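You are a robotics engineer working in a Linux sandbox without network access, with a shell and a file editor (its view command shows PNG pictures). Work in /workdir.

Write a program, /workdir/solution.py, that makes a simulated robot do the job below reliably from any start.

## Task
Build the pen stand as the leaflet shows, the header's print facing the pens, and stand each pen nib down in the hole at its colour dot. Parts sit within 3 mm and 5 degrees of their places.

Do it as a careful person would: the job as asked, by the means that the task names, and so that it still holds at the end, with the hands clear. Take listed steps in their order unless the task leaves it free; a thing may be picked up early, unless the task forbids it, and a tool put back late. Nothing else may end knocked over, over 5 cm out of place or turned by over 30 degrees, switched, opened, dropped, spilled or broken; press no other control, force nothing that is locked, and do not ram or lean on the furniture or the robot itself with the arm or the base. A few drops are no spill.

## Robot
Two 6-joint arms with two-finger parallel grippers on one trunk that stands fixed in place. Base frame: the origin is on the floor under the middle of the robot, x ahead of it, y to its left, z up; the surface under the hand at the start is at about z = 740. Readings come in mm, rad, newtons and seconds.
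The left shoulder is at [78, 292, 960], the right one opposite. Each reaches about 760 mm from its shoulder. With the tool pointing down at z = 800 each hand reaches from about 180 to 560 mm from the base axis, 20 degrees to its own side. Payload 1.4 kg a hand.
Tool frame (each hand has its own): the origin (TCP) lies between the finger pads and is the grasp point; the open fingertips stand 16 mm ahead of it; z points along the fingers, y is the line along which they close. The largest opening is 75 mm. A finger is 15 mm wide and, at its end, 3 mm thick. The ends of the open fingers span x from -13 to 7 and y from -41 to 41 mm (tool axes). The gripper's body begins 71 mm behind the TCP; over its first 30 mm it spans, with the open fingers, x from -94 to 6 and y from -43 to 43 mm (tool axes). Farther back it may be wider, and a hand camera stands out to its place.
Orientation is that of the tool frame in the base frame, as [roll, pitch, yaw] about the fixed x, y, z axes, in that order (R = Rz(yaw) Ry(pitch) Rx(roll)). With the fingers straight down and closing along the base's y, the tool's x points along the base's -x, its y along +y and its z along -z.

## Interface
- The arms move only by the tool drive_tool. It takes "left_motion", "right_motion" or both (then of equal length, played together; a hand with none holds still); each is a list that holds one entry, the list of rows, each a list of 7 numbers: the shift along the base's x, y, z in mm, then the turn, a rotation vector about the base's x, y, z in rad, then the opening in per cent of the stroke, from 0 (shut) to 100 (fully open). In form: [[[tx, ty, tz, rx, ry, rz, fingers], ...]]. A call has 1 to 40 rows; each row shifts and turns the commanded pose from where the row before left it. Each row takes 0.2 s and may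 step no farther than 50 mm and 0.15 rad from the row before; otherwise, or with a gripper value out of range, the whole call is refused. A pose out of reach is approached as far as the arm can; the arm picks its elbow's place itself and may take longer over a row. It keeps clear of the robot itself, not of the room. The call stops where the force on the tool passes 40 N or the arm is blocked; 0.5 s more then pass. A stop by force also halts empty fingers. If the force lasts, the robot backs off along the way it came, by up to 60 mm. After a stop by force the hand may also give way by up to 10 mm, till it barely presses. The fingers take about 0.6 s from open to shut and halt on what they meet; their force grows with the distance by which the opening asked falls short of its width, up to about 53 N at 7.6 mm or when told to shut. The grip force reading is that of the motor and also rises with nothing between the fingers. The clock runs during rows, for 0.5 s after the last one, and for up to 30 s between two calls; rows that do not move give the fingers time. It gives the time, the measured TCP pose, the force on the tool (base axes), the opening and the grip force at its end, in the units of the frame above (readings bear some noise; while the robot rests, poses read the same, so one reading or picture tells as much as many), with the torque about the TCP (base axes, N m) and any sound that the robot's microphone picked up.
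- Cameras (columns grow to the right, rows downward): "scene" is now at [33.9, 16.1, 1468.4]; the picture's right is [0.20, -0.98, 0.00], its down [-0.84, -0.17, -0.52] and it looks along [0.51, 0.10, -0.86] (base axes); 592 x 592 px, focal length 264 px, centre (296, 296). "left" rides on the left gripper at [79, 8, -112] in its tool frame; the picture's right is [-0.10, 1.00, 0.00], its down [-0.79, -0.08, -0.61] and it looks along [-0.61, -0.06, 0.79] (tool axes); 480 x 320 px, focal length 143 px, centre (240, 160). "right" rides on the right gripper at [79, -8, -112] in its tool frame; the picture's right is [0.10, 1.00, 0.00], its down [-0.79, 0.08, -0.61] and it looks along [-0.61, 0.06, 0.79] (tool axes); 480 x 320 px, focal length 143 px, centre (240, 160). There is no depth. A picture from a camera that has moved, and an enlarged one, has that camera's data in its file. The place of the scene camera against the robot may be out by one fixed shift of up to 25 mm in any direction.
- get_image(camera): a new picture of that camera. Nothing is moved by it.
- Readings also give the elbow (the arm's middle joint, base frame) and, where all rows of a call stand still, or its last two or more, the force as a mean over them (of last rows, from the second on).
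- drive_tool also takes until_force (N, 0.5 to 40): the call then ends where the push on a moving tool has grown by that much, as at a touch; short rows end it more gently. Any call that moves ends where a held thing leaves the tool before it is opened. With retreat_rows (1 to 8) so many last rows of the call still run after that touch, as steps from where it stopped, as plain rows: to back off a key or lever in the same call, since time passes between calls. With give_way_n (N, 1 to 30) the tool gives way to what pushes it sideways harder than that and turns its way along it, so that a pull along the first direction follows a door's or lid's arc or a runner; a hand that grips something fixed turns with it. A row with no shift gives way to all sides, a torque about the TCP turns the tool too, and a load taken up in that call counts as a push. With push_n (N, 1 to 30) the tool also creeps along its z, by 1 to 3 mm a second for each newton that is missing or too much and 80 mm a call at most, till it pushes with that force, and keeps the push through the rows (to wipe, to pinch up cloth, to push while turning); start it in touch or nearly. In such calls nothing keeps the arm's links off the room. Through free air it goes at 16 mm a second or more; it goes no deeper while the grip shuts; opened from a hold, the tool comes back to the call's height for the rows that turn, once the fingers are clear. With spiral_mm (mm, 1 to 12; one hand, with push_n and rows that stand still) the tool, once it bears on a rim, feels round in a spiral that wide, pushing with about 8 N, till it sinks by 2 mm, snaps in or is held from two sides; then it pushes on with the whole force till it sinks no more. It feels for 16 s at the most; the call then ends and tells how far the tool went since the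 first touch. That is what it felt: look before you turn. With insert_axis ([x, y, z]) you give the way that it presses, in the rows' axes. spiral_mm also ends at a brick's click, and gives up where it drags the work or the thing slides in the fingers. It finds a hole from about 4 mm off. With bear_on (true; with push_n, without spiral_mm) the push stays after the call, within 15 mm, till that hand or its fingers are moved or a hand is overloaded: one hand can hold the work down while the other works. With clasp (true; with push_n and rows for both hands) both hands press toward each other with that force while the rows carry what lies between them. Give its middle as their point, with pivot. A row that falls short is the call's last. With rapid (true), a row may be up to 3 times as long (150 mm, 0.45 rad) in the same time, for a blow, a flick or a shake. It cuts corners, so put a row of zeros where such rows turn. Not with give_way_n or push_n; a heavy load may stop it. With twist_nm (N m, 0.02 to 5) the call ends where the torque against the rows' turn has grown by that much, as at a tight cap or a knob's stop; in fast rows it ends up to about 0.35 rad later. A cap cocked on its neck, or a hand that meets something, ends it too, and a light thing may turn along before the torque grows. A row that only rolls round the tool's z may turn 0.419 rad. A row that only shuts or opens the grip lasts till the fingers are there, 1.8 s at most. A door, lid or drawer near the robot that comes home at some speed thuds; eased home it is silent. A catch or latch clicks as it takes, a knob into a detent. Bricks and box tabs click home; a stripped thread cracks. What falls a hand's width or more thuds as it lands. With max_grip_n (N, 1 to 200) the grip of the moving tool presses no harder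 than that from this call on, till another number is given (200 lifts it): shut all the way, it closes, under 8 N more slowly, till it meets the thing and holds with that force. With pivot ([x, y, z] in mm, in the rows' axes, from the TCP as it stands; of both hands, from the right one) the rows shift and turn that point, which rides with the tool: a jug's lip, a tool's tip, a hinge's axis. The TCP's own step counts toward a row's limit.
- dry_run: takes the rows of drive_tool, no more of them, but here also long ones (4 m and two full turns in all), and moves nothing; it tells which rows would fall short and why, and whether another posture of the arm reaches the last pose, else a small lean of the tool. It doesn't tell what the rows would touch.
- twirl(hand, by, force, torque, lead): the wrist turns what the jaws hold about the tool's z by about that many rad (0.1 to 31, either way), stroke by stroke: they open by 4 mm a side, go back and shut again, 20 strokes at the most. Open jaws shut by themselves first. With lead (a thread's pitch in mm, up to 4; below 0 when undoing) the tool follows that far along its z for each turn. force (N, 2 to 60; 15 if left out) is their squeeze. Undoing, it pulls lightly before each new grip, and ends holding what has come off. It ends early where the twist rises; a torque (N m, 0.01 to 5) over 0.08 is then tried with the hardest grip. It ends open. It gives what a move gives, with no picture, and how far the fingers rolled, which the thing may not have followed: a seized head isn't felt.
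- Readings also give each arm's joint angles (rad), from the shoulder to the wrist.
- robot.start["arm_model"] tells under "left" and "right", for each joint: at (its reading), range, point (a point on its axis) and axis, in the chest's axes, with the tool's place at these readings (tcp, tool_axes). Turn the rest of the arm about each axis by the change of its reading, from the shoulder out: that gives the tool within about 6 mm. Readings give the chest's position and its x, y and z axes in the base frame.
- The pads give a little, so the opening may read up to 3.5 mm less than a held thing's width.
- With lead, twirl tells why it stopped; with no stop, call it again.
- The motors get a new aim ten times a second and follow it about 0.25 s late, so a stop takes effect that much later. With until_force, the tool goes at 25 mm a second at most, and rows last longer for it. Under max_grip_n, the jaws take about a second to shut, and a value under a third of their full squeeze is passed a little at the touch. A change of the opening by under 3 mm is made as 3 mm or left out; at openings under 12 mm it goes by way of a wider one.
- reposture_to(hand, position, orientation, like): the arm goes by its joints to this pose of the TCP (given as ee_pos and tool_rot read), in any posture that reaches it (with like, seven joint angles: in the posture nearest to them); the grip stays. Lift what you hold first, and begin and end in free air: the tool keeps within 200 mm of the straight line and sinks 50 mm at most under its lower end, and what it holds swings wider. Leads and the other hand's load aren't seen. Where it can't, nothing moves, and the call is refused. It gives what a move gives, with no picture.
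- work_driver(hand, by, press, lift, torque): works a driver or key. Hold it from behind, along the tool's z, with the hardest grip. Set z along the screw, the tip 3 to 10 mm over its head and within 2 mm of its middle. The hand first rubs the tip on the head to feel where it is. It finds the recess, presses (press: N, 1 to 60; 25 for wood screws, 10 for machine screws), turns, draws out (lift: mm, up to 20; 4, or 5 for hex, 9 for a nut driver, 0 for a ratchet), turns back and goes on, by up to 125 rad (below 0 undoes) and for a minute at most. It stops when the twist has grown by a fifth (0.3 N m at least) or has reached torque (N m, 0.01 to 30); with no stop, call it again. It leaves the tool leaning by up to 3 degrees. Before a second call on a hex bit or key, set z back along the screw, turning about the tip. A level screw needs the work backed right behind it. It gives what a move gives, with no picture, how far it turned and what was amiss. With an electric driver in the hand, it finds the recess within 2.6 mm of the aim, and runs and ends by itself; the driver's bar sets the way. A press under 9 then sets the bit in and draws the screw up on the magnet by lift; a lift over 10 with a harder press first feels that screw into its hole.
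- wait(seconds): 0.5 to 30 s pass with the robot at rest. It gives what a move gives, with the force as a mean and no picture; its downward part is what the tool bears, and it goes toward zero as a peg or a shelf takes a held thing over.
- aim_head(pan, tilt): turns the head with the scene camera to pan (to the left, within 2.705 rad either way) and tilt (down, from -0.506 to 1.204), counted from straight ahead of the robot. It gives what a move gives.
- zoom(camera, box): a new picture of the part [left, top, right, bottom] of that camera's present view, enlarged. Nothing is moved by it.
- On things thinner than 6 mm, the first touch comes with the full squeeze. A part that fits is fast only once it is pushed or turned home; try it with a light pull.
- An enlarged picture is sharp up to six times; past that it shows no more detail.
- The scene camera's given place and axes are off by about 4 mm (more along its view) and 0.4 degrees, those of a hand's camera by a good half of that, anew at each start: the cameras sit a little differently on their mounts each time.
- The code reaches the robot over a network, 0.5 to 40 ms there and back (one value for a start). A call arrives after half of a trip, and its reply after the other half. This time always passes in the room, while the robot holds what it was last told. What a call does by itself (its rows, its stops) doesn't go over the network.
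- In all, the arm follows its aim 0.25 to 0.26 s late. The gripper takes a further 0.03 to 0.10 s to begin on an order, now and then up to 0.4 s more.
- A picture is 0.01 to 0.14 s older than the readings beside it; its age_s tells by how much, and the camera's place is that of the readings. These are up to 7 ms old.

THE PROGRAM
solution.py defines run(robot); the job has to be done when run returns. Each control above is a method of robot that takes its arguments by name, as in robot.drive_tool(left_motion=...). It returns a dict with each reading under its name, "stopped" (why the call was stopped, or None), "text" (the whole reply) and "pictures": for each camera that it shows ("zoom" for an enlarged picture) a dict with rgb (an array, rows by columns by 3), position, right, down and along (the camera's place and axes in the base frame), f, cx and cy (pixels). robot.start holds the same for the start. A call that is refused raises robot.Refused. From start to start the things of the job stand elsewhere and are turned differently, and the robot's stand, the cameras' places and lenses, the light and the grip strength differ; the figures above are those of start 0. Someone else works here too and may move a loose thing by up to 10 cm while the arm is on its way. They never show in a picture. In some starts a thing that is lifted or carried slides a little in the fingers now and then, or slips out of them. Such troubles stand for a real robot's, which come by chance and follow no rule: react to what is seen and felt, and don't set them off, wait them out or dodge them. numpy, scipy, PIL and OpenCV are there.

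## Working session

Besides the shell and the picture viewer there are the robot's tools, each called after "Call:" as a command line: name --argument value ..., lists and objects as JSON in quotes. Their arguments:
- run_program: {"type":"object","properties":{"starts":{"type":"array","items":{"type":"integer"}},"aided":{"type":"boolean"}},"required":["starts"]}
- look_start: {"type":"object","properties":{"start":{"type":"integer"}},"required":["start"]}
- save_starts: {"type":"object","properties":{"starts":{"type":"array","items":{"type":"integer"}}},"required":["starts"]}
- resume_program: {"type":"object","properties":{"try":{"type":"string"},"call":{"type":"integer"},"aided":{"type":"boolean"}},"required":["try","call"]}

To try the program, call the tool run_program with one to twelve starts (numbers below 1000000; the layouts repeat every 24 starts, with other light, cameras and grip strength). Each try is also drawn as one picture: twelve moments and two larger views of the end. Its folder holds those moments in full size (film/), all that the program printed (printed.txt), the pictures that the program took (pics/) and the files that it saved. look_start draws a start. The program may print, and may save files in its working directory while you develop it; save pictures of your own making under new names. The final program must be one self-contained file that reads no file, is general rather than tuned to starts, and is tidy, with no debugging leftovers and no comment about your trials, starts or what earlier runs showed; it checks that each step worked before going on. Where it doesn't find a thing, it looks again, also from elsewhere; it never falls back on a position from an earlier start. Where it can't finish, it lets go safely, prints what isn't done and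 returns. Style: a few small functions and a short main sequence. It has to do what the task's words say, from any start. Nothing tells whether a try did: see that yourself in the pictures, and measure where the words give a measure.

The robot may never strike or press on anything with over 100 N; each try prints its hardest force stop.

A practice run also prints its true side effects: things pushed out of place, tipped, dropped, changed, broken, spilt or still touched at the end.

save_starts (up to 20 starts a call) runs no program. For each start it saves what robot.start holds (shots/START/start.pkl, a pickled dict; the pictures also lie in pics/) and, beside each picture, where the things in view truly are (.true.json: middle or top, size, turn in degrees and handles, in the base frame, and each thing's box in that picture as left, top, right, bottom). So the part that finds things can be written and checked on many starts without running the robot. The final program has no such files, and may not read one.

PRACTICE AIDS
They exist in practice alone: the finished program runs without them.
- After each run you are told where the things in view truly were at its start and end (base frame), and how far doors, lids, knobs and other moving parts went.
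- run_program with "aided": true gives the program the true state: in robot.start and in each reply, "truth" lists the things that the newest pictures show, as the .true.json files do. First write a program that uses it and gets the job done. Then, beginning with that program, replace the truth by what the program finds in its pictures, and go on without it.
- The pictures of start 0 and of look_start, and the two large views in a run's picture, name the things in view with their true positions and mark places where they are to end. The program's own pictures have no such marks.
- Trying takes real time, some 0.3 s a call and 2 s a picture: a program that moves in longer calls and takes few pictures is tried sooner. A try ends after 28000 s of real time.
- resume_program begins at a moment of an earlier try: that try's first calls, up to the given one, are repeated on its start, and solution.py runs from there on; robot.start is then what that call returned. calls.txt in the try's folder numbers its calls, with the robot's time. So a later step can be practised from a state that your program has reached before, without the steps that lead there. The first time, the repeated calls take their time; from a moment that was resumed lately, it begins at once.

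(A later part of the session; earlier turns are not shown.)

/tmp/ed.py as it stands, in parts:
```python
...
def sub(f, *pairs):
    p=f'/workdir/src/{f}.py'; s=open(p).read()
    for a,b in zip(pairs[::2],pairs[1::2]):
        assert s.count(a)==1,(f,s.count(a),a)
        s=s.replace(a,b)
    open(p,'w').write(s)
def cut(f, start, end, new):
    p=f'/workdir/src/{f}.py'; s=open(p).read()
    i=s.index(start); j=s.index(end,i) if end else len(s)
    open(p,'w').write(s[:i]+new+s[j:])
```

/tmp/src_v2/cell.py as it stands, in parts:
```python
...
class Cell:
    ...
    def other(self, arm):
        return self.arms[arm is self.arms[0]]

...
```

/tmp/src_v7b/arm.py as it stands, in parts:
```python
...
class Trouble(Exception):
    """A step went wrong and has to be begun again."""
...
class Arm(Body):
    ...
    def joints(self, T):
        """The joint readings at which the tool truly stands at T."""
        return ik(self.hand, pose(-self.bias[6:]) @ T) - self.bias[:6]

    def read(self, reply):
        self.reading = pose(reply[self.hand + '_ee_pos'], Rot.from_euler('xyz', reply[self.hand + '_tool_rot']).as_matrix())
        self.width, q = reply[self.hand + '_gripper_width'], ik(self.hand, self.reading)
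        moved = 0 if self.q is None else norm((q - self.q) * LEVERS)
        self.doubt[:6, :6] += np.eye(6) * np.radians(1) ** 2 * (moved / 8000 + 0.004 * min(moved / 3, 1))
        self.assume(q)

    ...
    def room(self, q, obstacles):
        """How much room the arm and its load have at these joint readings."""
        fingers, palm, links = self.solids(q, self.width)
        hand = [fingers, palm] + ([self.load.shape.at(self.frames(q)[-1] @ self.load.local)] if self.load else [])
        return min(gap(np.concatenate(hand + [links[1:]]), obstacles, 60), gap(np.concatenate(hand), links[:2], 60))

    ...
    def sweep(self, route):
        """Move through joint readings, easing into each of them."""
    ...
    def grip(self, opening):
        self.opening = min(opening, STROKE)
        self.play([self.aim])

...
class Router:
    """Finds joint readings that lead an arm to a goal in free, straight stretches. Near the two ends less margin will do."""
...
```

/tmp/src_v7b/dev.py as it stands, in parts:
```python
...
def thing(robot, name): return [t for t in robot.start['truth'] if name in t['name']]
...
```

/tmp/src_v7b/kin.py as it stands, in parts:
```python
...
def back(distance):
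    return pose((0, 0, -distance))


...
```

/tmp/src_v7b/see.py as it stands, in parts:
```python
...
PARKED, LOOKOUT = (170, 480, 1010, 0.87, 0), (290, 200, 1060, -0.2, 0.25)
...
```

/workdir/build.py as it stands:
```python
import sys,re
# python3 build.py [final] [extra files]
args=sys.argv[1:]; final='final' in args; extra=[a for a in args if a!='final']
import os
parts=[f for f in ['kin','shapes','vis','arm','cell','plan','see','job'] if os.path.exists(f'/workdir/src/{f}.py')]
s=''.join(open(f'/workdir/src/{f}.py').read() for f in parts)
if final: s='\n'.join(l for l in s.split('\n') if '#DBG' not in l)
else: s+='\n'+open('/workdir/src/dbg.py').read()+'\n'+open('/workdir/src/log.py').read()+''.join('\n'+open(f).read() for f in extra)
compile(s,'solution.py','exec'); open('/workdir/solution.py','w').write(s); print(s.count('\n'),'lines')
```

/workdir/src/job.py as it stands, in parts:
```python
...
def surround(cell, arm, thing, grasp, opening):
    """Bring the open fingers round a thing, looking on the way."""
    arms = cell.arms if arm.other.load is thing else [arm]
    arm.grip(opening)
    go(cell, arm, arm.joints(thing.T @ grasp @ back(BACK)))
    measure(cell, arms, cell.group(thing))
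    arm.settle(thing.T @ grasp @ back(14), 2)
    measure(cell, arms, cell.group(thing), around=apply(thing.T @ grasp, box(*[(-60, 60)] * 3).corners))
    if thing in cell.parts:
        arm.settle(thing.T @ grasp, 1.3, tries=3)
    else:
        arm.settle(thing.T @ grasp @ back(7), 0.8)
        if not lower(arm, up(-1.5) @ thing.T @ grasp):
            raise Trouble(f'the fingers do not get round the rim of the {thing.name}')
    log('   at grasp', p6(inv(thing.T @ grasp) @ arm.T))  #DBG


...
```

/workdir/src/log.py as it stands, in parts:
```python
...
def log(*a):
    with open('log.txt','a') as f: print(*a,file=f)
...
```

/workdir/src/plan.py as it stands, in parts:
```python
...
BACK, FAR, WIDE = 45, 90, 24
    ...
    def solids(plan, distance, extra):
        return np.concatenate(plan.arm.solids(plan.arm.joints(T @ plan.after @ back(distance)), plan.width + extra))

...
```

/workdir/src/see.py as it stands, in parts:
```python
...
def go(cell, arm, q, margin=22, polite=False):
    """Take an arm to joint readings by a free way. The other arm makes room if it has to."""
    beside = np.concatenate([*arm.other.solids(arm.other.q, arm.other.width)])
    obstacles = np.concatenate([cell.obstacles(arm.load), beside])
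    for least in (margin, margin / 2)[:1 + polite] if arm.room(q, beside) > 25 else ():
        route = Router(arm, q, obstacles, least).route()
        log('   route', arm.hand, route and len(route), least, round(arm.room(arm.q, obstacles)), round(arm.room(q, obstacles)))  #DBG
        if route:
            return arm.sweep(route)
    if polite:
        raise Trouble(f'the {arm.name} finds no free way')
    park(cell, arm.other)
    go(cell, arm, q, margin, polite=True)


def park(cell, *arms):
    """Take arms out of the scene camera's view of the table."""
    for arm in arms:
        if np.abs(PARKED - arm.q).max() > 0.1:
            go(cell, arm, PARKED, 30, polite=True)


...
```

```bash
cd /workdir && cat src/kin.py src/shapes.py
```

```text
import collections
import contextlib
import functools
import itertools
import numpy as np
import cv2
from scipy.linalg import block_diag
from scipy.optimize import linear_sum_assignment
from scipy.spatial import ConvexHull
from scipy.spatial.transform import Rotation as Rot

# ---------------------------------------------------------------- frames

X, Y, Z = np.eye(3)
DOWN = np.diag([-1.0, 1.0, -1.0])
TABLE = 740.0


def rx(a):
    return np.array([[1, 0, 0], [0, np.cos(a), -np.sin(a)], [0, np.sin(a), np.cos(a)]])


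def ry(a):
    return np.array([[np.cos(a), 0, np.sin(a)], [0, 1, 0], [-np.sin(a), 0, np.cos(a)]])


def rz(a):
    return np.array([[np.cos(a), -np.sin(a), 0], [np.sin(a), np.cos(a), 0], [0, 0, 1]])


def expm(v):
    return cv2.Rodrigues(np.array(v, float))[0]


def rotvec(R):
    return Rot.from_matrix(R).as_rotvec()


def pose(p=(0, 0, 0), R=np.eye(3)):
    T = np.eye(4)
    T[:3, :3], T[:3, 3] = R, p
    return T


def flat(x, y, yaw, z=TABLE):
    return pose((x, y, z), rz(yaw))


def up(height):
    return pose((0, 0, height))


def back(distance):
    return pose((0, 0, -distance))


def yaw_of(T):
    return np.arctan2(T[1, 0], T[0, 0])


def level(T):
    """The nearest pose that lies flat on the table."""
    return flat(*T[:2, 3], yaw_of(T))


def inv(T):
    return pose(-T[:3, :3].T @ T[:3, 3], T[:3, :3].T)


def apply(T, P):
    return np.asarray(P, float) @ T[:3, :3].T + T[:3, 3]


def twist(T):
    return np.r_[T[:3, 3], rotvec(T[:3, :3])]


def blend(A, B, t):
    return pose(A[:3, 3] + t * (B[:3, 3] - A[:3, 3]), expm(t * rotvec(B[:3, :3] @ A[:3, :3].T)) @ A[:3, :3])


def offset(A, B, points):
    """How far the points lie apart in two poses: sideways, and higher in the first."""
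    d = apply(A, points) - apply(B, points)
    return norm(d[:, :2]).max(), d[:, 2].max()


def norm(v):
    return np.linalg.norm(v, axis=-1)


def unit(v):
    return np.asarray(v, float) / np.maximum(norm(v), 1e-9)[..., None]


def wrap(a):
    return (a + np.pi) % (2 * np.pi) - np.pi


# ---------------------------------------------------------------- arm kinematics

SIGN = {'left': -1, 'right': 1}
LOW = np.array([-2.583, -1.536, 0.45, -1.536, 0.035, -2.059])
HIGH = np.array([3.019, 2.059, 3.054, 1.536, 3.107, 2.059])


def link_frames(hand, q):
    """The frames of the six links; the last one is the tool's."""
    s = SIGN[hand]
    T1 = pose((60, -300 * s, 960), rz(s * q[0]))
    T2 = T1 @ pose((20, 0, 0), ry(q[1]))
    T3 = T2 @ pose((0, 0, 264), ry(q[2]))
    T4 = T3 @ pose((-60, 0, 245), ry(q[3]))
    T5 = T4 @ pose((0, 0, 74), rx(s * (q[4] - np.pi / 2)))
    return np.stack([T1, T2, T3, T4, T5, T5 @ pose(R=rz(s * q[5])) @ pose((44, 0, 166.3))])


def fk(hand, q):
    return link_frames(hand, q)[-1]


def ik(hand, T):
    """Joint angles for one tool pose or an array of them; far outside the ranges where there are none."""
    s, fore = SIGN[hand], np.hypot(60, 245)
    x, z = T[..., :3, 0], T[..., :3, 2]
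    w = T[..., :3, 3] - 44 * x - 166.3 * z - (60, -300 * s, 960)
    yaw = np.arctan2(w[..., 1], w[..., 0])
    c, n = np.cos(yaw), np.sin(yaw)
    xr, xt, zr, zt = (v[..., 0] * a + v[..., 1] * b for v in (x, z) for a, b in ((c, n), (-n, c)))
    pitch, side = np.arctan2(zr, z[..., 2]) % (2 * np.pi), np.arcsin(np.clip(-zt, -1, 1))
    sp, cp = np.sin(pitch), np.cos(pitch)
    roll = np.arctan2(xt * np.cos(side) + (xr * sp + x[..., 2] * cp) * np.sin(side), xr * cp - x[..., 2] * sp)
    r, h = np.hypot(w[..., 0], w[..., 1]) - 20 - 74 * sp, w[..., 2] - 74 * cp
    bend = (r * r + h * h - 264 ** 2 - fore ** 2) / (2 * 264 * fore)
    e = np.arccos(np.clip(bend, -1, 1))
    q2 = np.arctan2(r, h) - np.arctan2(fore * np.sin(e), 264 + fore * np.cos(e))
    q3 = e + np.arctan2(60, 245) - np.maximum(bend - 1, 0)
    return np.stack([s * yaw, q2, q3, pitch - q2 - q3, np.pi / 2 + s * side, s * roll], -1)


def slack(q):
    """How far the joints are from the ends of their ranges."""
    return np.minimum(q - LOW, HIGH - q).min(-1)




# ---------------------------------------------------------------- shapes

def directions(vectors):
    """Eight unit vectors that hold each of the given directions once at least."""
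    vectors = unit(vectors)
    first = ~np.tril(np.abs(vectors @ vectors.T) > 0.999, -1).any(1)
    return np.resize(vectors[first], (8, 3))


class Solid:
    """The convex hull of up to sixteen points."""

    def __init__(self, points):
        points = np.array(points, float)
        hull = ConvexHull(points)
        self.corners, self.faces = np.resize(points, (16, 3)), np.unique(hull.equations.round(5), axis=0)
        self.spots = points[hull.simplices].mean(1)
        self.centre = (points.min(0) + points.max(0)) / 2
        self.radius = norm(points - self.centre).max()
        normals = self.faces[:, :3]
        on = np.abs(points @ normals.T + self.faces[:, 3]) < 0.01
        i, j = np.nonzero(np.triu(on.astype(int) @ on.T > 1, 1))
        self.axes = np.vstack([directions(normals), directions(points[i] - points[j])])


def box(xs, ys, zs):
    return Solid([(x, y, z) for x in xs for y in ys for z in zs])


def rod(x, y, r, zs):
    return Solid([(x + r * np.cos(a), y + r * np.sin(a), z) for a in np.arange(8) * np.pi / 4 for z in zs])


def rect(x, y, w, h, z):
    return [(x + i * w / 2, y + j * h / 2, z) for i, j in ((-1, -1), (1, -1), (1, 1), (-1, 1))]


class Shape:
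    """The solids that a thing fills, spots that show its colour, and sample points on its edges.

    A sample holds its place, the edge's direction, the normals of the two faces that meet there,
    the direction to the brighter side if that is known, and a radius if it is the outline of a rod.
    """

    def __init__(self, *solids):
        self.samples = np.zeros((0, 16))
        self.fill(*solids)

    def fill(self, *solids):
        self.solids = solids
        self.corners, self.axes = np.stack([s.corners for s in solids]), np.stack([s.axes for s in solids])
        self.middle, self.spots = (self.corners.min((0, 1)) + self.corners.max((0, 1))) / 2, np.vstack([s.spots for s in solids])
        return self

    def at(self, T):
        """The corners and axes of the solids in a pose."""
        return np.concatenate([apply(T, self.corners), self.axes @ T[:3, :3].T], 1)

    def edge(self, a, b, n1, n2, bright=(0, 0, 0), radius=0, step=5):
        a, b = np.array(a, float), np.array(b, float)
        n = max(1, round(norm(b - a) / step))
        rows = [[*(a + (i + 0.5) / n * (b - a)), *unit(b - a), *n1, *n2, *bright, radius] for i in range(n)]
        self.samples = np.vstack([self.samples, rows])
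        return self

    def prism(self, loop, normal, depth, bright=0, step=5):
        """A flat outline, anticlockwise about its normal, drawn out by depth against that normal."""
        top = np.array(loop, float)
        ahead, down = np.roll(top, -1, 0), -depth * normal
        outs = unit(np.cross(ahead - top, normal))
        for a, b, out, before in zip(top, ahead, outs, np.roll(outs, 1, 0)):
            self.edge(a, b, normal, out, -out * bright, step=step)
            self.edge(a + down, b + down, -normal, out, step=step)
            self.edge(a, a + down, out, before, step=step)
        return self

    def opening(self, loop, bright=1, step=5):
        """The chamfered rim of an opening in a top face. It shows sharply only from the side that hides its wall."""
        loop = np.array(loop, float)
        for a, b in zip(loop, np.roll(loop, -1, 0)):
            out = unit(np.cross(b - a, Z))
            self.edge(a, b, unit(out + 0.2 * Z), unit(out + 0.2 * Z), out * bright, step=step)
        return self

    def bore(self, x, y, z, r, bright=1):
        return self.opening([(x + r * np.cos(a), y + r * np.sin(a), z) for a in np.arange(16) * np.pi / 8], bright)


def gap(A, B, far=40.0):
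    """A close lower bound, up to far, on the distance between two sets of placed solids."""
    a, b = A[:, :16], B[:, :16]
    i, j = np.nonzero(np.maximum(a.min(1)[:, None] - b.max(1), b.min(1) - a.max(1)[:, None]).max(2) < far)
    if not len(i):
        return far
    across = np.cross(A[i, 24:, None], B[j, None, 24:]).reshape(len(i), -1, 3)
    axes = unit(np.concatenate([A[i, 16:24], B[j, 16:24], across + 1e-7], 1)).transpose(0, 2, 1)
    a, b = a[i] @ axes, b[j] @ axes
    return min(far, np.maximum(a.min(1) - b.max(1), b.min(1) - a.max(1)).max(1).min())


FRONT_HOLES, BACK_HOLES, SPARE_HOLES = (-46, 0, 46), (-30, 30), (-84, -42, 0, 42, 84)


def slab(w, d, h, bright=0):
    return Shape(box((-w / 2, w / 2), (-d / 2, d / 2), (0, h))).prism(rect(0, 0, w, d, h), Z, h, bright)


def base_shape():
    s = slab(196, 140, 22, bright=1)
    for opening in ((-80, -10, 7.6, 82.6), (80, -10, 7.6, 82.6), (0, 56, 122.6, 5.6), (0, 18, 134.6, 44.6)):
        s.opening(rect(*opening, 22))
    for x in FRONT_HOLES:
        s.bore(x, -38, 22, 7.1)
    return s.fill(box((-98, 98), (-70, 70), (0, 14)), box((-98, 98), (-70, -3.5), (14, 22)), box((-98, 98), (39.5, 70), (14, 22)),
                  box((-98, -66.5), (-4, 40), (14, 22)), box((66.5, 98), (-4, 40), (14, 22)))


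def panel_shape():
    outline = [(-40, 0), (40, 0), (40, 15), (54, 15), (54, 107), (39, 107), (39, 117), (17, 117), (17, 107), (2, 107),
               (2, 65), (-17, 65), (-17, 75), (-39, 75), (-39, 65), (-52, 65), (-52, 15), (-40, 15)]
    fields = (((-40, 40), (0, 15)), ((-52, 54), (15, 65)), ((2, 54), (65, 107)), ((17, 39), (107, 117)), ((-39, -17), (65, 75)))
    return Shape(*(box((-2.5, 2.5), *f) for f in fields)).prism([(2.5, y, z) for y, z in outline], X, 5, step=4)


def header_shape():
    outline = [(-60, 0), (60, 0), (60, 15), (75, 15), (75, 240), (-75, 240), (-75, 15), (-60, 15)]
    s = Shape(box((-60, 60), (-1.5, 1.5), (0, 15)), box((-75, 75), (-1.5, 1.5), (15, 240)))
    return s.prism([(x, -1.5, z) for x, z in outline], -Y, 3).edge((-75, -1.5, 185), (75, -1.5, 185), -Y, -Y, -Z)


def block_shape():
    s = slab(132, 42, 46)
    for x in BACK_HOLES:
        s.bore(x, 0, 46, 7.1)
    return s


def plate_shape(holes):
    s = slab(184, 46, 6)
    for x in (-80, 80):
        s.opening(rect(x, 0, 5.6, 22.6, 5), bright=0, step=3)
    for x in holes:
        s.bore(x, 0, 5, 6.1, bright=0)
    return s


def pen_shape():
    s = Shape(rod(0, 0, 5.5, (0, 148)))
    s.spots = rod(0, 0, 5.5, (128, 140)).corners
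    nib = [(z, z + 2, 0.36 * z - 0.1) for z in (4, 6, 8, 10)]
    for (low, high, r), side in itertools.product((*nib, (15, 48, 5.4), (48, 118, 5), (118, 145, 5.5)), (-1, 1)):
        s.edge((0, 0, low), (0, 0, high), Z, Z, radius=r * side, step=4 if r == 5 else 2)
    for z, r, facing in ((12.3, 4, None), (48, 5.2, None), (118, 5.5, None), (145.5, 5.4, Z)):
        ring = [r * rz(a)[0] + z * Z for a in np.arange(13) * np.pi / 6]
        for a, b in zip(ring, ring[1:]):
            out = unit(np.cross(Z, b - a))
            s.edge(a, b, out, out if facing is None else facing)
    return s


def rest_shape():
    s = Shape(box((-66, -54), (-75, 75), (0, 14)), box((54, 66), (-75, 75), (0, 14)), box((-54, 54), (-8, 8), (0, 5)))
    return s.prism(rect(-60, 0, 12, 150, 14), Z, 14, 1).prism(rect(60, 0, 12, 150, 14), Z, 14, 1)


def leaflet_shape():
    sheet = np.array([(-214, 60, 0), (214, 60, 0), (214, 218, 268), (-214, 218, 268)], float)
    normal = unit(np.cross(X, sheet[3] - sheet[0]))
    return Shape(Solid([*sheet, *(sheet[2:] * (1, 1, 0))])).prism(sheet, normal, 1, bright=1, step=12)


def finger_shape(side):
    def part(*outline):
        return Solid([(x, side * y, z) for x, z, thick in outline for y in (0, thick)])
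    s = Shape(part((-5, 16, 2.5), (6, 16, 2.5), (7, -8, 6), (-27, -8, 6)), part((7, -8, 6), (-27, -8, 6), (7, -60, 26), (-70, -60, 26)),
              part((-50, -36, 17), (-95, -60, 27), (-95, -72, 27), (7, -72, 27), (7, -60, 27)))
    for line in (((7.1, 20.9, -48), (6.8, 7.8, -16)), ((6.2, 5.7, -4), (6.1, 2.7, 13)),
                 ((-43.6, 1.7, -30), (-21.9, 0.3, -6)), ((-17.3, 0, 0), (-5.5, 0, 12))):
        s.edge(*np.multiply(line, (1, side, 1)), X, -Z, step=2.5)
    return s


def palm_shape(side):
    lens = Solid(apply(pose((88, 8 * side, -119), ry(-0.657)), box((-12, 12), (-12, 12), (-12, 10)).corners[:8]))
    return Shape(box((-95, 6), (-45, 45), (-92, -63)), rod(-44, 0, 33, (-196, -92)), box((-95, -70), (-16, 16), (-112, -92)),
                 box((-15, 80), (4 * side - 7, 4 * side + 7), (-128, -117)), lens)


LINKS = (Shape(box((-45, 55), (-48, 48), (-65, 35))), Shape(box((-38, 38), (-40, 40), (70, 295))),
         Shape(box((-95, -25), (-36, 36), (20, 275)), box((-60, 35), (-36, 36), (-35, 60))),
         Shape(Solid(apply(pose((0, 0, 74), ry(np.pi / 2)), rod(0, 0, 32, (-103, -30)).corners)),
               Solid([(x, y, z) for y in (-34, 34) for x, z in ((32, -25), (-25, -32), (-60, 10), (-60, 74), (0, 74), (32, 25))])))


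def spread(shift, turn):
    """A pose's covariance, from its deviations in mm and degrees."""
    return np.diag(np.r_[np.broadcast_to(shift, 3), np.radians(np.broadcast_to(turn, 3))] ** 2 + 1e-12)


class Body:
    """A frame, fixed to its parent or to the room, with the covariance of its pose and perhaps a shape."""

    def __init__(self, local, shape=None, parent=None, name='', doubt=spread(0, 0)):
        self.local, self.shape, self.parent, self.name, self.doubt = local, shape, parent, name, doubt

    @property
    def T(self):
        return self.local if self.parent is None else self.parent.T @ self.local

    def chain(self):
        return [self] + (self.parent.chain() if self.parent else [])

    def attach(self, parent):
        self.local, self.parent = inv(parent.T) @ self.T if parent else self.T, parent

    def loosen(self, shift, turn, frame=np.eye(4)):
        """Add to the doubt, along and about the axes of a frame that is given in the body's own."""
        R = frame[:3, :3]
        A = np.block([[R, np.cross(frame[:3, 3], R.T).T], [0 * R, R]])
        self.doubt = self.doubt + A @ spread(shift, turn) @ A.T

    def root(self):
        return np.linalg.cholesky(self.doubt)

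    def learn(self, z, cov):
        self.doubt = self.root() @ cov @ self.root().T + spread(0.05, 0.02)


def solids_of(bodies):
    return np.concatenate([b.shape.at(b.T) for b in bodies])


def corners(*bodies):
    return solids_of(bodies)[:, :16].reshape(-1, 3)
```

```bash
cd /workdir && cat src/vis.py; cat src/dbg.py src/log.py; tail -40 runs/031_start17/log.txt; ls runs/031_start17 | head -50; cat /tmp/ck.py /tmp/ed.py
```

```text
# ---------------------------------------------------------------- fitting shapes to pictures

def hidden(eye, points, bodies, own=None):
    """Which points the bodies cover from the eye; its own housing covers nothing."""
    out = np.zeros(len(points), bool)
    for body in bodies:
        T = inv(body.T)
        start = apply(T, eye)
        rays = apply(T, points) - start
        length = norm(rays)
        for solid in body.shape.solids:
            to = solid.centre - start
            near = np.flatnonzero(~out & (to @ to - (rays @ to / length).clip(0, length) ** 2 < (solid.radius + 1) ** 2))
            if len(near):
                rate = rays[near] @ solid.faces[:, :3].T
                t = -(solid.faces[:, :3] @ start + solid.faces[:, 3] + (0.4 if body is own else -0.8)) / np.where(rate == 0, 1e-9, rate)
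                enter, leave = np.where(rate < 0, t, 0).max(1).clip(25 / length[near]), np.where(rate >= 0, t, 9).min(1)
                out[near] = enter < np.minimum(leave, 1 - 0.3 / length[near])
    return out


def camera_pose(pic):
    u, _, v = np.linalg.svd(np.stack([pic['right'], pic['down'], pic['along']], 1))
    return pose(pic['position'], u @ v)


class View:
    """A picture, and the body of the camera that took it."""

    def __init__(self, pic, camera):
        self.camera, self.f, self.c = camera, float(pic['f']), np.array([pic['cx'], pic['cy']], float) - 0.5
        self.rgb, self._maps = np.asarray(pic['rgb'], np.float32), None
        self.size, self.taken = np.array(self.rgb.shape[1::-1]), np.zeros(self.rgb.shape[:2], np.uint8)

    def project(self, P):
        Q = apply(inv(self.camera.T), P)
        return Q[..., :2] / np.maximum(Q[..., 2:], 1) * self.f + self.c

    def sample(self, uv):
        uv = uv.astype(np.float32)
        return cv2.remap(self.rgb, uv[..., 0], uv[..., 1], cv2.INTER_LINEAR, borderMode=cv2.BORDER_REPLICATE)

    def colour(self, points, scene=(), own=None):
        """The median colour of those points that the camera sees."""
        uv = self.project(points)
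        seen = (uv > 0).all(1) & (uv < self.size - 1).all(1) & ~hidden(self.camera.T[:3, 3], points, scene, own)
        return np.median(self.sample(uv[None, seen])[0], 0) if seen.any() else np.zeros(3)

    def discount(self, bodies, printed):
        """Mark the edges that known bodies account for, and all that is printed on some of them."""
        for e in (Edges(self, body, bodies) for body in bodies):
            half = e.tangent * 3 * self.f / norm(e.P - self.camera.T[:3, 3])[:, None]
            cv2.polylines(self.taken, list(np.rint(np.stack([e.uv - half, e.uv + half], 1)).astype(np.int32)), False, 1, 3)
            if e.body in printed and len(e.uv) > 2:
                cv2.fillConvexPoly(self.taken, cv2.convexHull(np.rint(e.uv).astype(np.int32)), 1)

    def blank(self, bodies):
        """Paint bodies out, so that whatever is there later counts as new."""
        for body in bodies:
            cv2.fillConvexPoly(self.rgb, cv2.convexHull(np.rint(self.project(corners(body))).astype(np.int32)), (-255,) * 3)

    def discount_old(self, old):
        """Mark all that looks as it did in an older picture from the same place."""
        scale = old.f / self.f
        then = cv2.warpAffine(old.rgb, np.c_[scale * np.eye(2), old.c - scale * self.c], self.size, flags=cv2.INTER_LINEAR | cv2.WARP_INVERSE_MAP)
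        new = np.abs(cv2.GaussianBlur(self.rgb - then, (0, 0), 1.5)).max(2) > 6
        self.taken[cv2.dilate(new.astype(np.uint8), np.ones((5, 5))) == 0] = 1

    def miss(self, uv, normal):
        """The distance in pixels from each point to the nearest edge that runs across its normal."""
        if self._maps is None:
            soft = cv2.GaussianBlur(np.sqrt(self.rgb + 20) * 20, (0, 0), 1.05)
            gx, gy = (cv2.Sobel(soft, cv2.CV_32F, i, 1 - i) for i in (1, 0))
            top = (gx * gx + gy * gy).argmax(2)[..., None]
            gx, gy = (np.take_along_axis(g, top, 2)[..., 0] for g in (gx, gy))
            edges = cv2.Canny(gx.astype(np.int16), gy.astype(np.int16), 14, 26, L2gradient=True) > 255 * self.taken
            turn = np.arctan2(gy, gx) / np.pi * 8
            self._maps = np.stack([cv2.distanceTransform((~edges | (np.abs((turn - k + 4) % 8 - 4) > 0.9)).astype(np.uint8), cv2.DIST_L2, 3)
                                   for k in range(8)])
            self._maps[:, [0, -1]] = self._maps[:, :, [0, -1]] = 99
        at = np.rint(uv).astype(np.int32).clip(0, self.size - 1)
        return self._maps[np.round(np.arctan2(normal[:, 1], normal[:, 0]) / np.pi * 8).astype(int) % 8, at[..., 1], at[..., 0]]


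class Edges:
    """The visible edge samples of one body in one view, and how they move with the free bodies."""

    def __init__(self, view, body, scene=(), free=(), keep=None):
        T, C, samples = body.T, view.camera.T, body.shape.samples
        P = apply(T, samples[:, :3])
        along, n1, n2, bright = (samples[:, i:i + 3] @ T[:3, :3].T for i in (3, 6, 9, 12))
        P = P + samples[:, 15:] * unit(np.cross(along, P - C[:3, 3]))
        if keep is None:
            back, uv = unit(C[:3, 3] - P), view.project(P)
            keep = (np.maximum((back * n1).sum(1), (back * n2).sum(1)) > 0.08) | (samples[:, 15] != 0)
            keep &= ((P - C[:3, 3]) @ C[:3, 2] > 20) & (uv > 3).all(1) & (uv < view.size - 4).all(1)
            keep &= np.abs((back * along).sum(1)) < 0.97
            keep[keep] = ~hidden(C[:3, 3], P[keep], scene, body)
        self.view, self.body, self.keep, self.P = view, body, keep, P[keep]
        self.uv, Q = view.project(self.P), apply(inv(C), self.P)
        D = (np.eye(3)[:2] - Q[:, :2, None] / Q[:, 2:, None] * Z) * view.f / Q[:, 2:, None] @ C[:3, :3].T
        self.tangent = unit(np.einsum('nij,nj->ni', D, along[keep]))
        self.normal = self.tangent[:, ::-1] * (-1, 1)
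        self.sign = np.sign(np.einsum('ni,nij,nj->n', self.normal, D, bright[keep]))
        self.motion = np.zeros((len(Q), 2, 6 * len(free)))
        for k, b in enumerate(free):
            sense = (b in body.chain()) - (b in view.camera.chain())
            if sense:
                R, arms = b.T[:3, :3], self.P - b.T[:3, 3]
                self.motion[:, :, 6 * k:6 * k + 3] = sense * D @ R
                self.motion[:, :, 6 * k + 3:6 * k + 6] = sense * D @ np.cross(R.T, arms[:, None]).transpose(0, 2, 1)
        self.J = np.einsum('ni,nik->nk', self.normal, self.motion)

    def measure(self, reach):
        """The offset in pixels to the likeliest edge in the picture, and how clear that edge is."""
        if not len(self.uv):
            return np.zeros(0), np.zeros(0)
        s = np.arange(-reach - 1.5, reach + 1.6, 0.5)
        line = self.uv[:, None] + s[:, None] * self.normal[:, None]
        profile = sum(self.view.sample(line + t * self.tangent[:, None]) for t in (-2, -1, 0, 1, 2)) / 5
        slope = (profile[:, 4:] - profile[:, :-4] + profile[:, 3:-1] - profile[:, 1:-3]) / 3
        g = np.sqrt((slope ** 2).mean(2))
        a, b, c = g[:, :-2], g[:, 1:-1], g[:, 2:]
        at = s[3:-3] + 0.25 * (a - c) / np.minimum(a - 2 * b + c, -1e-6)
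        clear = b * b / (b * b + 16) * ((b >= a) & (b > c)) * np.where(slope[:, 1:-1].sum(2) * self.sign[:, None] < 0, 0.1, 1)
        pick = (clear * b ** 0.25 / (1 + (at / (0.5 * reach)) ** 2)).argmax(1)[:, None]
        return np.take_along_axis(at, pick, 1)[:, 0].clip(-reach, reach), np.take_along_axis(clear, pick, 1)[:, 0]


class Fit:
    """Moves the free bodies, within their doubts, until the edges lie on those in the pictures."""

    def __init__(self, free, scene):
        self.free, self.scene, self.start = list(free), scene, [b.local for b in free]
        self.roots = [b.root() for b in free]
        self.S = block_diag(*self.roots)
        self.z, self.cov, self.sets = np.zeros(self.S.shape[1]), np.eye(self.S.shape[1]), []

    def put(self, z):
        self.z = z
        for body, T, d in zip(self.free, self.start, (self.S @ z).reshape(-1, 6)):
            body.local = T @ pose(d[:3], expm(d[3:]))

    def search(self, view, bodies):
        """A random search from coarse to fine."""
        sets = [Edges(view, b, self.scene, self.free) for b in bodies]
        uv, normal, J = (np.concatenate([getattr(e, k) for e in sets]) for k in ('uv', 'normal', 'motion'))
        if len(uv) < 8:
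            return
        rng = np.random.default_rng(0)
        some, root = rng.permutation(len(uv))[:160], np.linalg.cholesky(self.cov + 1e-12 * np.eye(len(self.z)))
        uv, normal, J = uv[some], normal[some], (J[some] @ self.S @ root).reshape(2 * len(some), -1)
        U, px, V = np.linalg.svd(J / np.sqrt(len(uv)), full_matrices=False)
        U, px, V = U[:, :6] * np.sqrt(len(uv)), px[:6] + 1e-9, V[:6]
        if px[0] < 1:
            return
        tries, tolerance = rng.normal(size=(2000, 6)) * px * 1.3 * (np.arange(2000) > 0)[:, None], max(px[0] * 0.5, 2.0)
        while True:
            cost = np.minimum(view.miss(uv + (tries @ U.T).reshape(len(tries), -1, 2), normal) / tolerance, 1).mean(1)
            best = distinct(tries[np.argsort(cost + 0.006 * ((tries / px) ** 2).sum(1))[:400]], 0.5 * tolerance, 12)
            if tolerance < 1.6:
                return self.put(self.z + root @ V.T @ (best[0] / px))
            tries = np.repeat(best, 80, 0)
            size = rng.uniform(0.3, 1, (len(tries), 1)) * (np.arange(len(tries)) % 80 > 0)[:, None]
            tries += rng.normal(size=tries.shape) * np.minimum(0.45 * tolerance, px) * size
            tolerance *= 0.7

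    def refine(self, reaches):
        for reach in reaches:
            self.sets = [Edges(e.view, e.body, free=self.free, keep=e.keep) for e in self.sets]
            found = [e.measure(reach) for e in self.sets]
            d, clear = (np.concatenate(v) for v in zip(*found))
            J, dz = np.concatenate([e.J for e in self.sets]) @ self.S, np.zeros(len(self.z))
            for _ in range(5):
                weight = clear / (1 + ((d - J @ dz) / (0.3 * reach)) ** 2) ** 2
                self.cov = np.linalg.inv(J.T * weight @ J + np.eye(len(dz)))
                dz = self.cov @ (J.T @ (weight * d) - self.z)
            self.put(self.z + dz)
        for e, (d, clear) in zip(self.sets, found):
            e.hits = (np.abs(d - e.J @ self.S @ dz) < 1.2) & (clear > 0.25)

    def add(self, view, *bodies):
        self.search(view, bodies)
        self.sets += [Edges(view, b, self.scene) for b in bodies]
        self.refine((5, 3, 2, 2))
        return self

    def support(self, *bodies, view=None, unseen=0):
        """The share of the bodies' visible samples that found an edge. With few samples it tends to the value for unseen."""
        hits = np.concatenate([[]] + [e.hits for e in self.sets if e.body in bodies and view in (None, e.view)])
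        return (hits.sum() + 8 * unseen) / (len(hits) + 8)

    def undo(self):
        self.put(0 * self.z)

    def keep(self):
        ends = np.cumsum([root.shape[1] for root in self.roots])
        for body, a, b in zip(self.free, np.r_[0, ends], ends):
            body.learn(self.z[a:b], self.cov[a:b, a:b])


def distinct(rows, apart, most):
    """The first rows that lie apart from each other."""
    kept = []
    while len(rows) and len(kept) < most:
        kept.append(rows[0])
        rows = rows[norm(rows - rows[0]) > apart]
    return np.array(kept)


def scan_table(view, group, rests, yaws):
    """The likeliest poses of a group's first body anywhere on the table, in any of its ways of resting."""
    body, found, rng = group[0], [], np.random.default_rng(0)
    shifts = np.stack(np.meshgrid(*[np.arange(-135, 136, 9)] * 2, [0]), -1).reshape(-1, 3)
    for (k, rest), yaw, x, y in itertools.product(enumerate(rests), np.radians(yaws), (290, 560), (-410, -137, 137, 410)):
        body.local = flat(x, y, yaw) @ rest
        sets = [Edges(view, b, group) for b in group]
        P, normal = np.vstack([e.P for e in sets]), np.vstack([e.normal for e in sets])
        some = rng.permutation(len(P))[:70]
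        if len(some) > 10:
            cost = np.minimum(view.miss(view.project(P[some] + shifts[:, None]), normal[some]) / (view.f / 90), 1).mean(1)
            found += [(cost[i], x + shifts[i, 0], y + shifts[i, 1], 80 * np.cos(yaw), 80 * np.sin(yaw), 99 * k) for i in np.argsort(cost)[:4]]
    return [flat(x, y, np.arctan2(s, c)) @ rests[round(k / 99)] for x, y, c, s, k in distinct(np.array(sorted(found))[:, 1:], 22, 12)]
def draw(view, fit=None, bodies=(), scene=(), s=2):
    im = cv2.resize(view.rgb[..., ::-1].astype(np.uint8), None, fx=s, fy=s, interpolation=cv2.INTER_CUBIC)
    def pt(u): return tuple(int(v) for v in np.round(((u + .5) * s - .5) * 16).clip(-1e5, 1e5))
    for e in (fit.sets if fit else []):
        if e.view is view:
            for u, t, h in zip(e.uv, e.tangent, e.hits):
                cv2.line(im, pt(u - t), pt(u + t), (0, 255, 0) if h else (0, 0, 255), 1, cv2.LINE_AA, 4)
    for b in bodies:
        e = Edges(view, b, scene)
        for u, t in zip(e.uv, e.tangent): cv2.line(im, pt(u - t), pt(u + t), (0, 255, 255), 1, cv2.LINE_AA, 4)
    return im
def draw_solids(im, view, bodies, s=2):
    for b in bodies:
        for so in b.shape.solids:
            W = apply(b.T, so.corners)
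            if apply(inv(view.camera.T), W)[:, 2].min() < 5: continue
            cv2.polylines(im, [cv2.convexHull((((view.project(W) + .5) * s - .5)).astype(np.int32))], True, (255, 0, 255), 1)
    return im
def p6(T): return np.round(np.r_[T[:3, 3], np.degrees(rotvec(T[:3, :3]))], 2)
np.set_printoptions(suppress=True, linewidth=200, precision=2)
import json, pickle, time
def true_things(st):
    T={}
    for c in ('scene','left','right'):
        for t in json.load(open(f'/workdir/shots/{st%24}/pics/000_{c}.true.json'))['things']: T[(t['name'],tuple(t['centre']))]=t
    return [T[k] for k in sorted(T)]
def true_pose(st,n): return [flat(*t['centre'][:2],np.radians(t['yaw'])) for t in true_things(st) if n in t['name']][0]
def load_pic(f):
    p=json.load(open(f[:-4]+'.json')); p['rgb']=cv2.imread(f)[...,::-1]; return p
_LOG=[]
def log(*a):
    with open('log.txt','a') as f: print(*a,file=f)
_N=[0]
def snap(cell, fit):
    views=list({id(e.view):e.view for e in fit.sets}.values()); ims=[draw(v,fit,s=1) for v in views]
    ims=[cv2.resize(i,(i.shape[1]*400//i.shape[0],400),interpolation=cv2.INTER_AREA if i.shape[0]>400 else cv2.INTER_CUBIC) for i in ims]
    _N[0]+=1; cv2.imwrite('look%03d.jpg'%_N[0],np.hstack(ims),[cv2.IMWRITE_JPEG_QUALITY,88])
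    bodies=list({id(e.body):e.body for e in fit.sets}.values())
    log('  look',_N[0],' '.join('%s:%s'%(b.name.replace(' ','')[:6],'/'.join('%d'%(100*fit.support(b,view=v,unseen=.8)) for v in views)) for b in bodies),'all','/'.join('%d'%(100*fit.support(*bodies,view=v,unseen=.8)) for v in views),'z %.1f'%norm(fit.z))
RESUME=None
POST=None
DROPS={}
SEED=0
def sabotage(cell, arm, part, slot):
    i=cell.parts.index(part); rng=np.random.default_rng(int(abs(cell.robot.start['left_ee_pos'][0]*1000+cell.robot.start['right_ee_pos'][1]*77777))+i+SEED)
    k=rng.uniform(0,0.8)
    if rng.uniform()>=DROPS.get(i,0) or getattr(part,'dropped',0) or slot is not part.place: return
    part.dropped=1
    beside = np.concatenate([*arm.other.solids(arm.other.q, arm.other.width)])
    route=Router(arm, arm.joints(slot.far() @ inv(part.local)), np.concatenate([cell.obstacles(arm.load), beside]), 20).route() or [arm.q]
    pts=[arm.q]+route; L=np.cumsum([0]+[norm((b-a)*LEVERS) for a,b in zip(pts,pts[1:])]); s=k*L[-1]
    q=np.array([np.interp(s,L,[p[j] for p in pts]) for j in range(6)])
    arm.sweep([p for p,l in zip(pts[1:],L[1:]) if l<s]+[q]); log('SABOTAGE',part.name,p6(part.T))
    w=arm.width; arm.grip(w+10); arm.grip(0)
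    raise Trouble('test drop')
class Counting:
    def __init__(s,r):
        s.r,s.n,s.Refused,s.start,s.t=r,0,r.Refused,r.start,0
        if RESUME:
            s.state=pickle.loads(__import__('base64').b64decode(RESUME)); s.n=s.state['n']; s.start=s.state['start']; _N[0]=s.state['N']
        s.key=None
    def __getattr__(s,k):
        f=getattr(s.r,k)
        def g(**kw):
            out=f(**kw); s.n+=1; s.t=out.get('time',s.t); return out
        return g
def _bodies(cell): return cell.things+cell.arms+[a.camera for a in cell.arms]+[cell.head]
_KEYS=('local','doubt','bias','aim','trim','q','width','opening','home','calibrated','reading','mount','tint','fallen','dropped')
def checkpoint(cell):
    B=_bodies(cell); idx=lambda b: None if b is None else [i for i,x in enumerate(B) if x is b][0]
    st=cell.robot.start; st={k:v for k,v in st.items() if k!='truth'}; st['pictures']={c:dict(p,rgb=np.zeros_like(p['rgb'])) for c,p in st['pictures'].items()}
    S=dict(front=cell.front,backdrop=(cell.backdrop.f,cell.backdrop.c,cv2.imencode('.png',cell.backdrop.rgb.clip(0,255).astype(np.uint8))[1]),n=cell.robot.n,N=_N[0],start=st,order=[idx(p) for p in cell.pens],plans=[a.plan and tuple(a.plan._replace(arm=None)) for a in cell.arms],
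           bodies=[dict({k:getattr(b,k) for k in _KEYS if hasattr(b,k)},parent=idx(b.parent)) for b in B])
    pickle.dump(S,open('ck%04d.pkl'%cell.robot.n,'wb')); log('CHECKPOINT',cell.robot.n,'t',cell.robot.t)
def restore(cell):
    if not RESUME: return
    S=cell.robot.state; B=_bodies(cell)
    holes=[p.place for p in cell.pens]
    cell.parts[6:]=cell.pens=[B[i] for i in S['order']]
    for p,h in zip(cell.pens,holes): p.place=h
    for b,d in zip(B,S['bodies']):
        if d.get('fallen'): b.come_loose(AWAY)
        if b in cell.parts and d['parent']==0: b.sit(b.place)
        for k,v in d.items():
            if k in _KEYS+('parent',): setattr(b,k,(None if v is None else B[v]) if k=='parent' else v)
        if b.parent in cell.arms and b in cell.parts: b.parent.load=b
    for a,p in zip(cell.arms,S.get('plans',[None]*2)): a.plan=p and Transfer(*p)._replace(arm=a)
    for a in cell.arms: a.assume(a.q)
    cell.front=S.get('front',220); cell.arranged=True; cell.backdrop=View(cell.lenses['scene'],cell.eye); cell.backdrop.rgb[:]=-255
    if 'backdrop' in S: cell.backdrop.f,cell.backdrop.c,b=S['backdrop']; cell.backdrop.rgb=cv2.imdecode(b,1).astype(np.float32); cell.backdrop.rgb[cell.backdrop.rgb.sum(2)==0]=-255
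    if POST: exec(POST, globals(), dict(cell=cell))
def parked_now(cell, n):
    cell.robot.n=n
    for a in cell.arms:
        a.read(cell.robot.r.start); a.aim=fk(a.hand,PARKED); a.opening=a.width; a.trim=np.zeros(6)
    settle left [ 1.49 -1.62  1.79  0.34  0.32 -0.12] 2.9 [0. 0. 0. 0. 0. 0.]
  look 7 stepbl:91/93 all 91/93 z 0.7
   in hand [-0.67  0.13  0.   -0.14 -0.51  0.19] 41.7
   route left 1 22 6 25
   watch 5 [np.float64(0.443), np.float64(0.461), np.float64(0.462)] False
   route right 1 22 57 42
  look 8 stepbl:84/95/95 all 84/95/95 z 1.6
   part off 25 [ 4.22  4.96 -9.16  0.67 -1.31  0.28] in hand [-0.71  0.08 -0.23 -0.06 -0.5   0.15]
    settle left [ 1.34 -1.59  3.63  0.34  0.36  0.08] 4.7 [0. 0. 0. 0. 0. 0.]
    settle left [ 2.28 -0.69  2.55  0.19  0.31 -0.09] 3.9 [-0.07 -0.41  0.03 -0.01  0.14  0.02]
    settle left [ 1.24  0.52  0.69 -0.09  0.38 -0.09] 1.9 [-0.06 -0.44 -0.22  0.11  0.18  0.01]
  look 9 stepbl:84/94/94 all 84/94/94 z 1.0
   part off 14 [ 1.4  -1.5   2.64 -0.18 -0.34  0.14] in hand [-0.71  0.09 -0.27 -0.07 -0.52  0.16]
    lower (0, 0, 0) [ 1.15 -0.91  1.01  0.22 -0.04 -0.22] -1.2
  look 10 stepbl:81/94/93 all 81/94/93 z 0.9
   part off 0 [-1.54 -0.28  0.61  0.07  0.2   0.28] in hand [-0.7   0.11 -0.21 -0.06 -0.55  0.15]
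  look 11 stepbl:94/94/93 all 94/94/93 z 1.5
SEATED step block [-2.6  -0.69  0.07  0.14  0.19 -0.09]
STROKE base right [  0.  55.  32. 180.  -0.   0.] 41 41 [ 420. -100.  740.    0.    0.  -84.]
   route left None 30 19 60
   route left None 15.0 19 60
TROUBLE the left hand finds no free way call 62
   route left None 30 19 60
   route left None 15.0 19 60
TROUBLE the left hand finds no free way call 64
   route left None 30 18 60
   route left None 15.0 18 60
TROUBLE the left hand finds no free way call 66
   route left None 30 18 60
   route left None 15.0 18 60
TROUBLE the left hand finds no free way call 68
   route left None 30 17 60
   route left None 15.0 17 60
TROUBLE the left hand finds no free way call 70
   route left None 30 17 60
   route left None 15.0 17 60
TROUBLE the left hand finds no free way call 72
   route left None 30 16 60
   route left None 15.0 16 60
   route right 2 30 16 56
calls.txt
film
film.png
log.txt
look001.jpg
look002.jpg
look003.jpg
look004.jpg
look005.jpg
look006.jpg
look007.jpg
look008.jpg
look009.jpg
look010.jpg
look011.jpg
pics
printed.txt
solution.py
import sys,glob
sys.path.insert(0,'/workdir')
for f in ('kin','shapes','vis','arm','cell','plan','see','job','dbg','log'): exec(open(f'/workdir/src/{f}.py').read())
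from pic import pic
log=lambda *a:0
snap=lambda *a:0
class FR: pass
def load(run,n=None):
    global RESUME
    fs=sorted(glob.glob(f'/workdir/runs/{run}/ck*.pkl'))
    f=fs[-1] if n is None else fs[n] if n<30 else f'/workdir/runs/{run}/ck{n:04d}.pkl'
    r=FR(); r.state=pickle.load(open(f,'rb')); r.start=r.state['start']; c=Cell(r); RESUME=True; restore(c); return c
def view_of(c,run,n,cam=None): return View(load_pic(pic(run,n)),cam or c.eye)
import re
def sub(f, *pairs):
    p=f'/workdir/src/{f}.py'; s=open(p).read()
    for a,b in zip(pairs[::2],pairs[1::2]):
        assert s.count(a)==1,(f,s.count(a),a)
        s=s.replace(a,b)
    open(p,'w').write(s)
def cut(f, start, end, new):
    p=f'/workdir/src/{f}.py'; s=open(p).read()
    i=s.index(start); j=s.index(end,i) if end else len(s)
    open(p,'w').write(s[:i]+new+s[j:])
```

View /workdir/runs/031_start17/film.png

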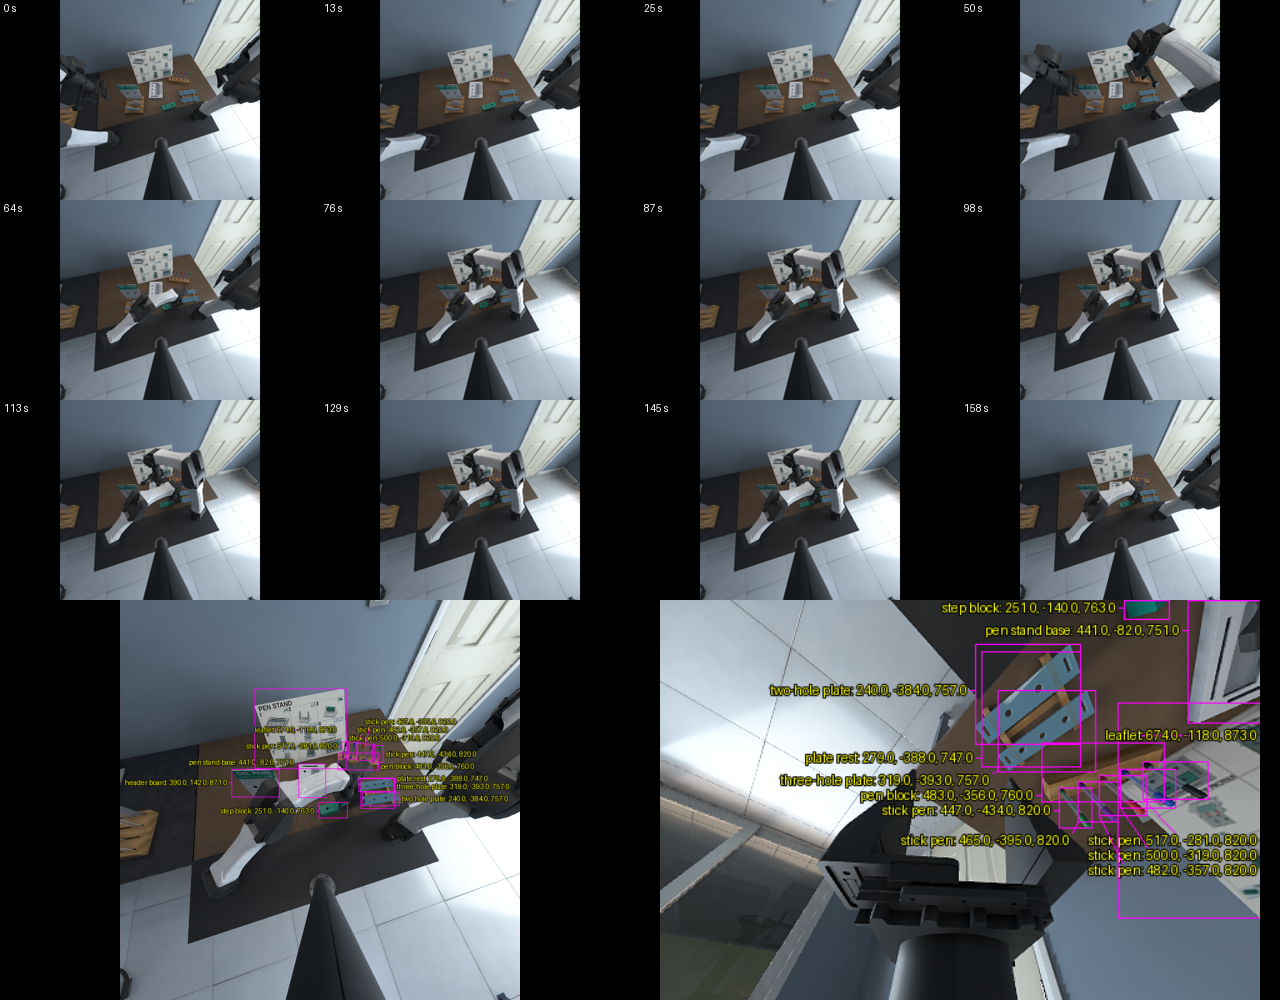

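```bash
cd /workdir && cp -r src /tmp/src_v8a && python3 - <<'E'
exec(open('/tmp/ed.py').read())
sub('see', """    park(cell, arm.other)
    go(cell, arm, q, margin, polite=True)
""", """    go(cell, arm.other, PARKED, 30, polite=True)
    go(cell, arm, q, margin, polite=True)
""", "            go(cell, arm, PARKED, 30, polite=True)\n", "            go(cell, arm, PARKED, 30)\n")
sub('job', """    arms = cell.arms if arm.other.load is thing else [arm]
    arm.grip(opening)
    go(cell, arm, arm.joints(thing.T @ grasp @ back(BACK)))
""", """    arms = cell.arms if arm.other.load is thing else [arm]
    arm.grip(opening)
    go(cell, arm, arm.joints(thing.T @ grasp @ back(BACK)), polite=arm.other in arms)
""")
E
sed -n 1,28p src/see.py; cat /tmp/x2.py /tmp/x3.py
```

```text
# ---------------------------------------------------------------- moving about and looking

def go(cell, arm, q, margin=22, polite=False):
    """Take an arm to joint readings by a free way. The other arm makes room if it has to."""
    beside = np.concatenate([*arm.other.solids(arm.other.q, arm.other.width)])
    obstacles = np.concatenate([cell.obstacles(arm.load), beside])
    for least in (margin, margin / 2)[:1 + polite] if arm.room(q, beside) > 25 else ():
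        route = Router(arm, q, obstacles, least).route()
        log('   route', arm.hand, route and len(route), least, round(arm.room(arm.q, obstacles)), round(arm.room(q, obstacles)))  #DBG
        if route:
            return arm.sweep(route)
    if polite:
        raise Trouble(f'the {arm.name} finds no free way')
    go(cell, arm.other, PARKED, 30, polite=True)
    go(cell, arm, q, margin, polite=True)


def park(cell, *arms):
    """Take arms out of the scene camera's view of the table."""
    for arm in arms:
        if np.abs(PARKED - arm.q).max() > 0.1:
            go(cell, arm, PARKED, 30)


def watch(cell, arm, part, slot=None):
    """Put a hand's camera where it sees a part well, and the slot that it is to go into."""
DROPS={0:0.5,1:1.0}
class Enough(Exception): pass
_ck=checkpoint
def checkpoint(cell):
    _ck(cell)
    if all(p.parent is cell.base for p in cell.parts[:2]):
        park(cell,*cell.arms); raise Enough()
_run=run
def run(robot):
    try: _run(robot)
    except Enough: print('panels done')
DROPS={}
class Enough(Exception): pass
_ck=checkpoint
def checkpoint(cell):
    _ck(cell)
    if all(p.parent is cell.base for p in cell.parts[:2]):
        park(cell,*cell.arms); raise Enough()
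_run=run
def run(robot):
    try: _run(robot)
    except Enough: print('panels done')
```

```bash
cd /workdir && python3 - <<'E'
exec(open('/tmp/ed.py').read())
cut('see', 'def go(cell', 'def park(cell', '''def free_way(cell, arm, q, *margins):
    """A route for an arm to joint readings, past the things and the other arm, with the widest margin that will do; or None."""
    beside = np.concatenate(arm.other.solids(arm.other.q, arm.other.width))
    obstacles = np.concatenate([cell.obstacles(arm.load), beside])
    for margin in margins if arm.room(q, beside) > 25 else ():
        route = Router(arm, q, obstacles, margin).route()
        log('   route', arm.hand, route and len(route), margin, round(arm.room(arm.q, obstacles)), round(arm.room(q, obstacles)))  #DBG
        if route:
            return route
    return None


def go(cell, arm, q, margin=22, polite=False):
    """Take an arm to joint readings by a free way. The other arm makes room if it has to, unless this one is to be polite."""
    route = free_way(cell, arm, q, margin)
    if not route and not polite and (retreat := free_way(cell, arm.other, PARKED, 30, 15)):
        arm.other.sweep(retreat)
    route = route or free_way(cell, arm, q, margin, margin / 2)
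    if not route:
        raise Trouble(f'the {arm.name} finds no free way')
    arm.sweep(route)


''')
E
cat > /tmp/x4.py <<'E'
DROPS={2:0.7,4:0.35,5:0.35,7:0.4,9:0.4}
E
python3 build.py /tmp/x4.py
```

```text
1959 lines
```

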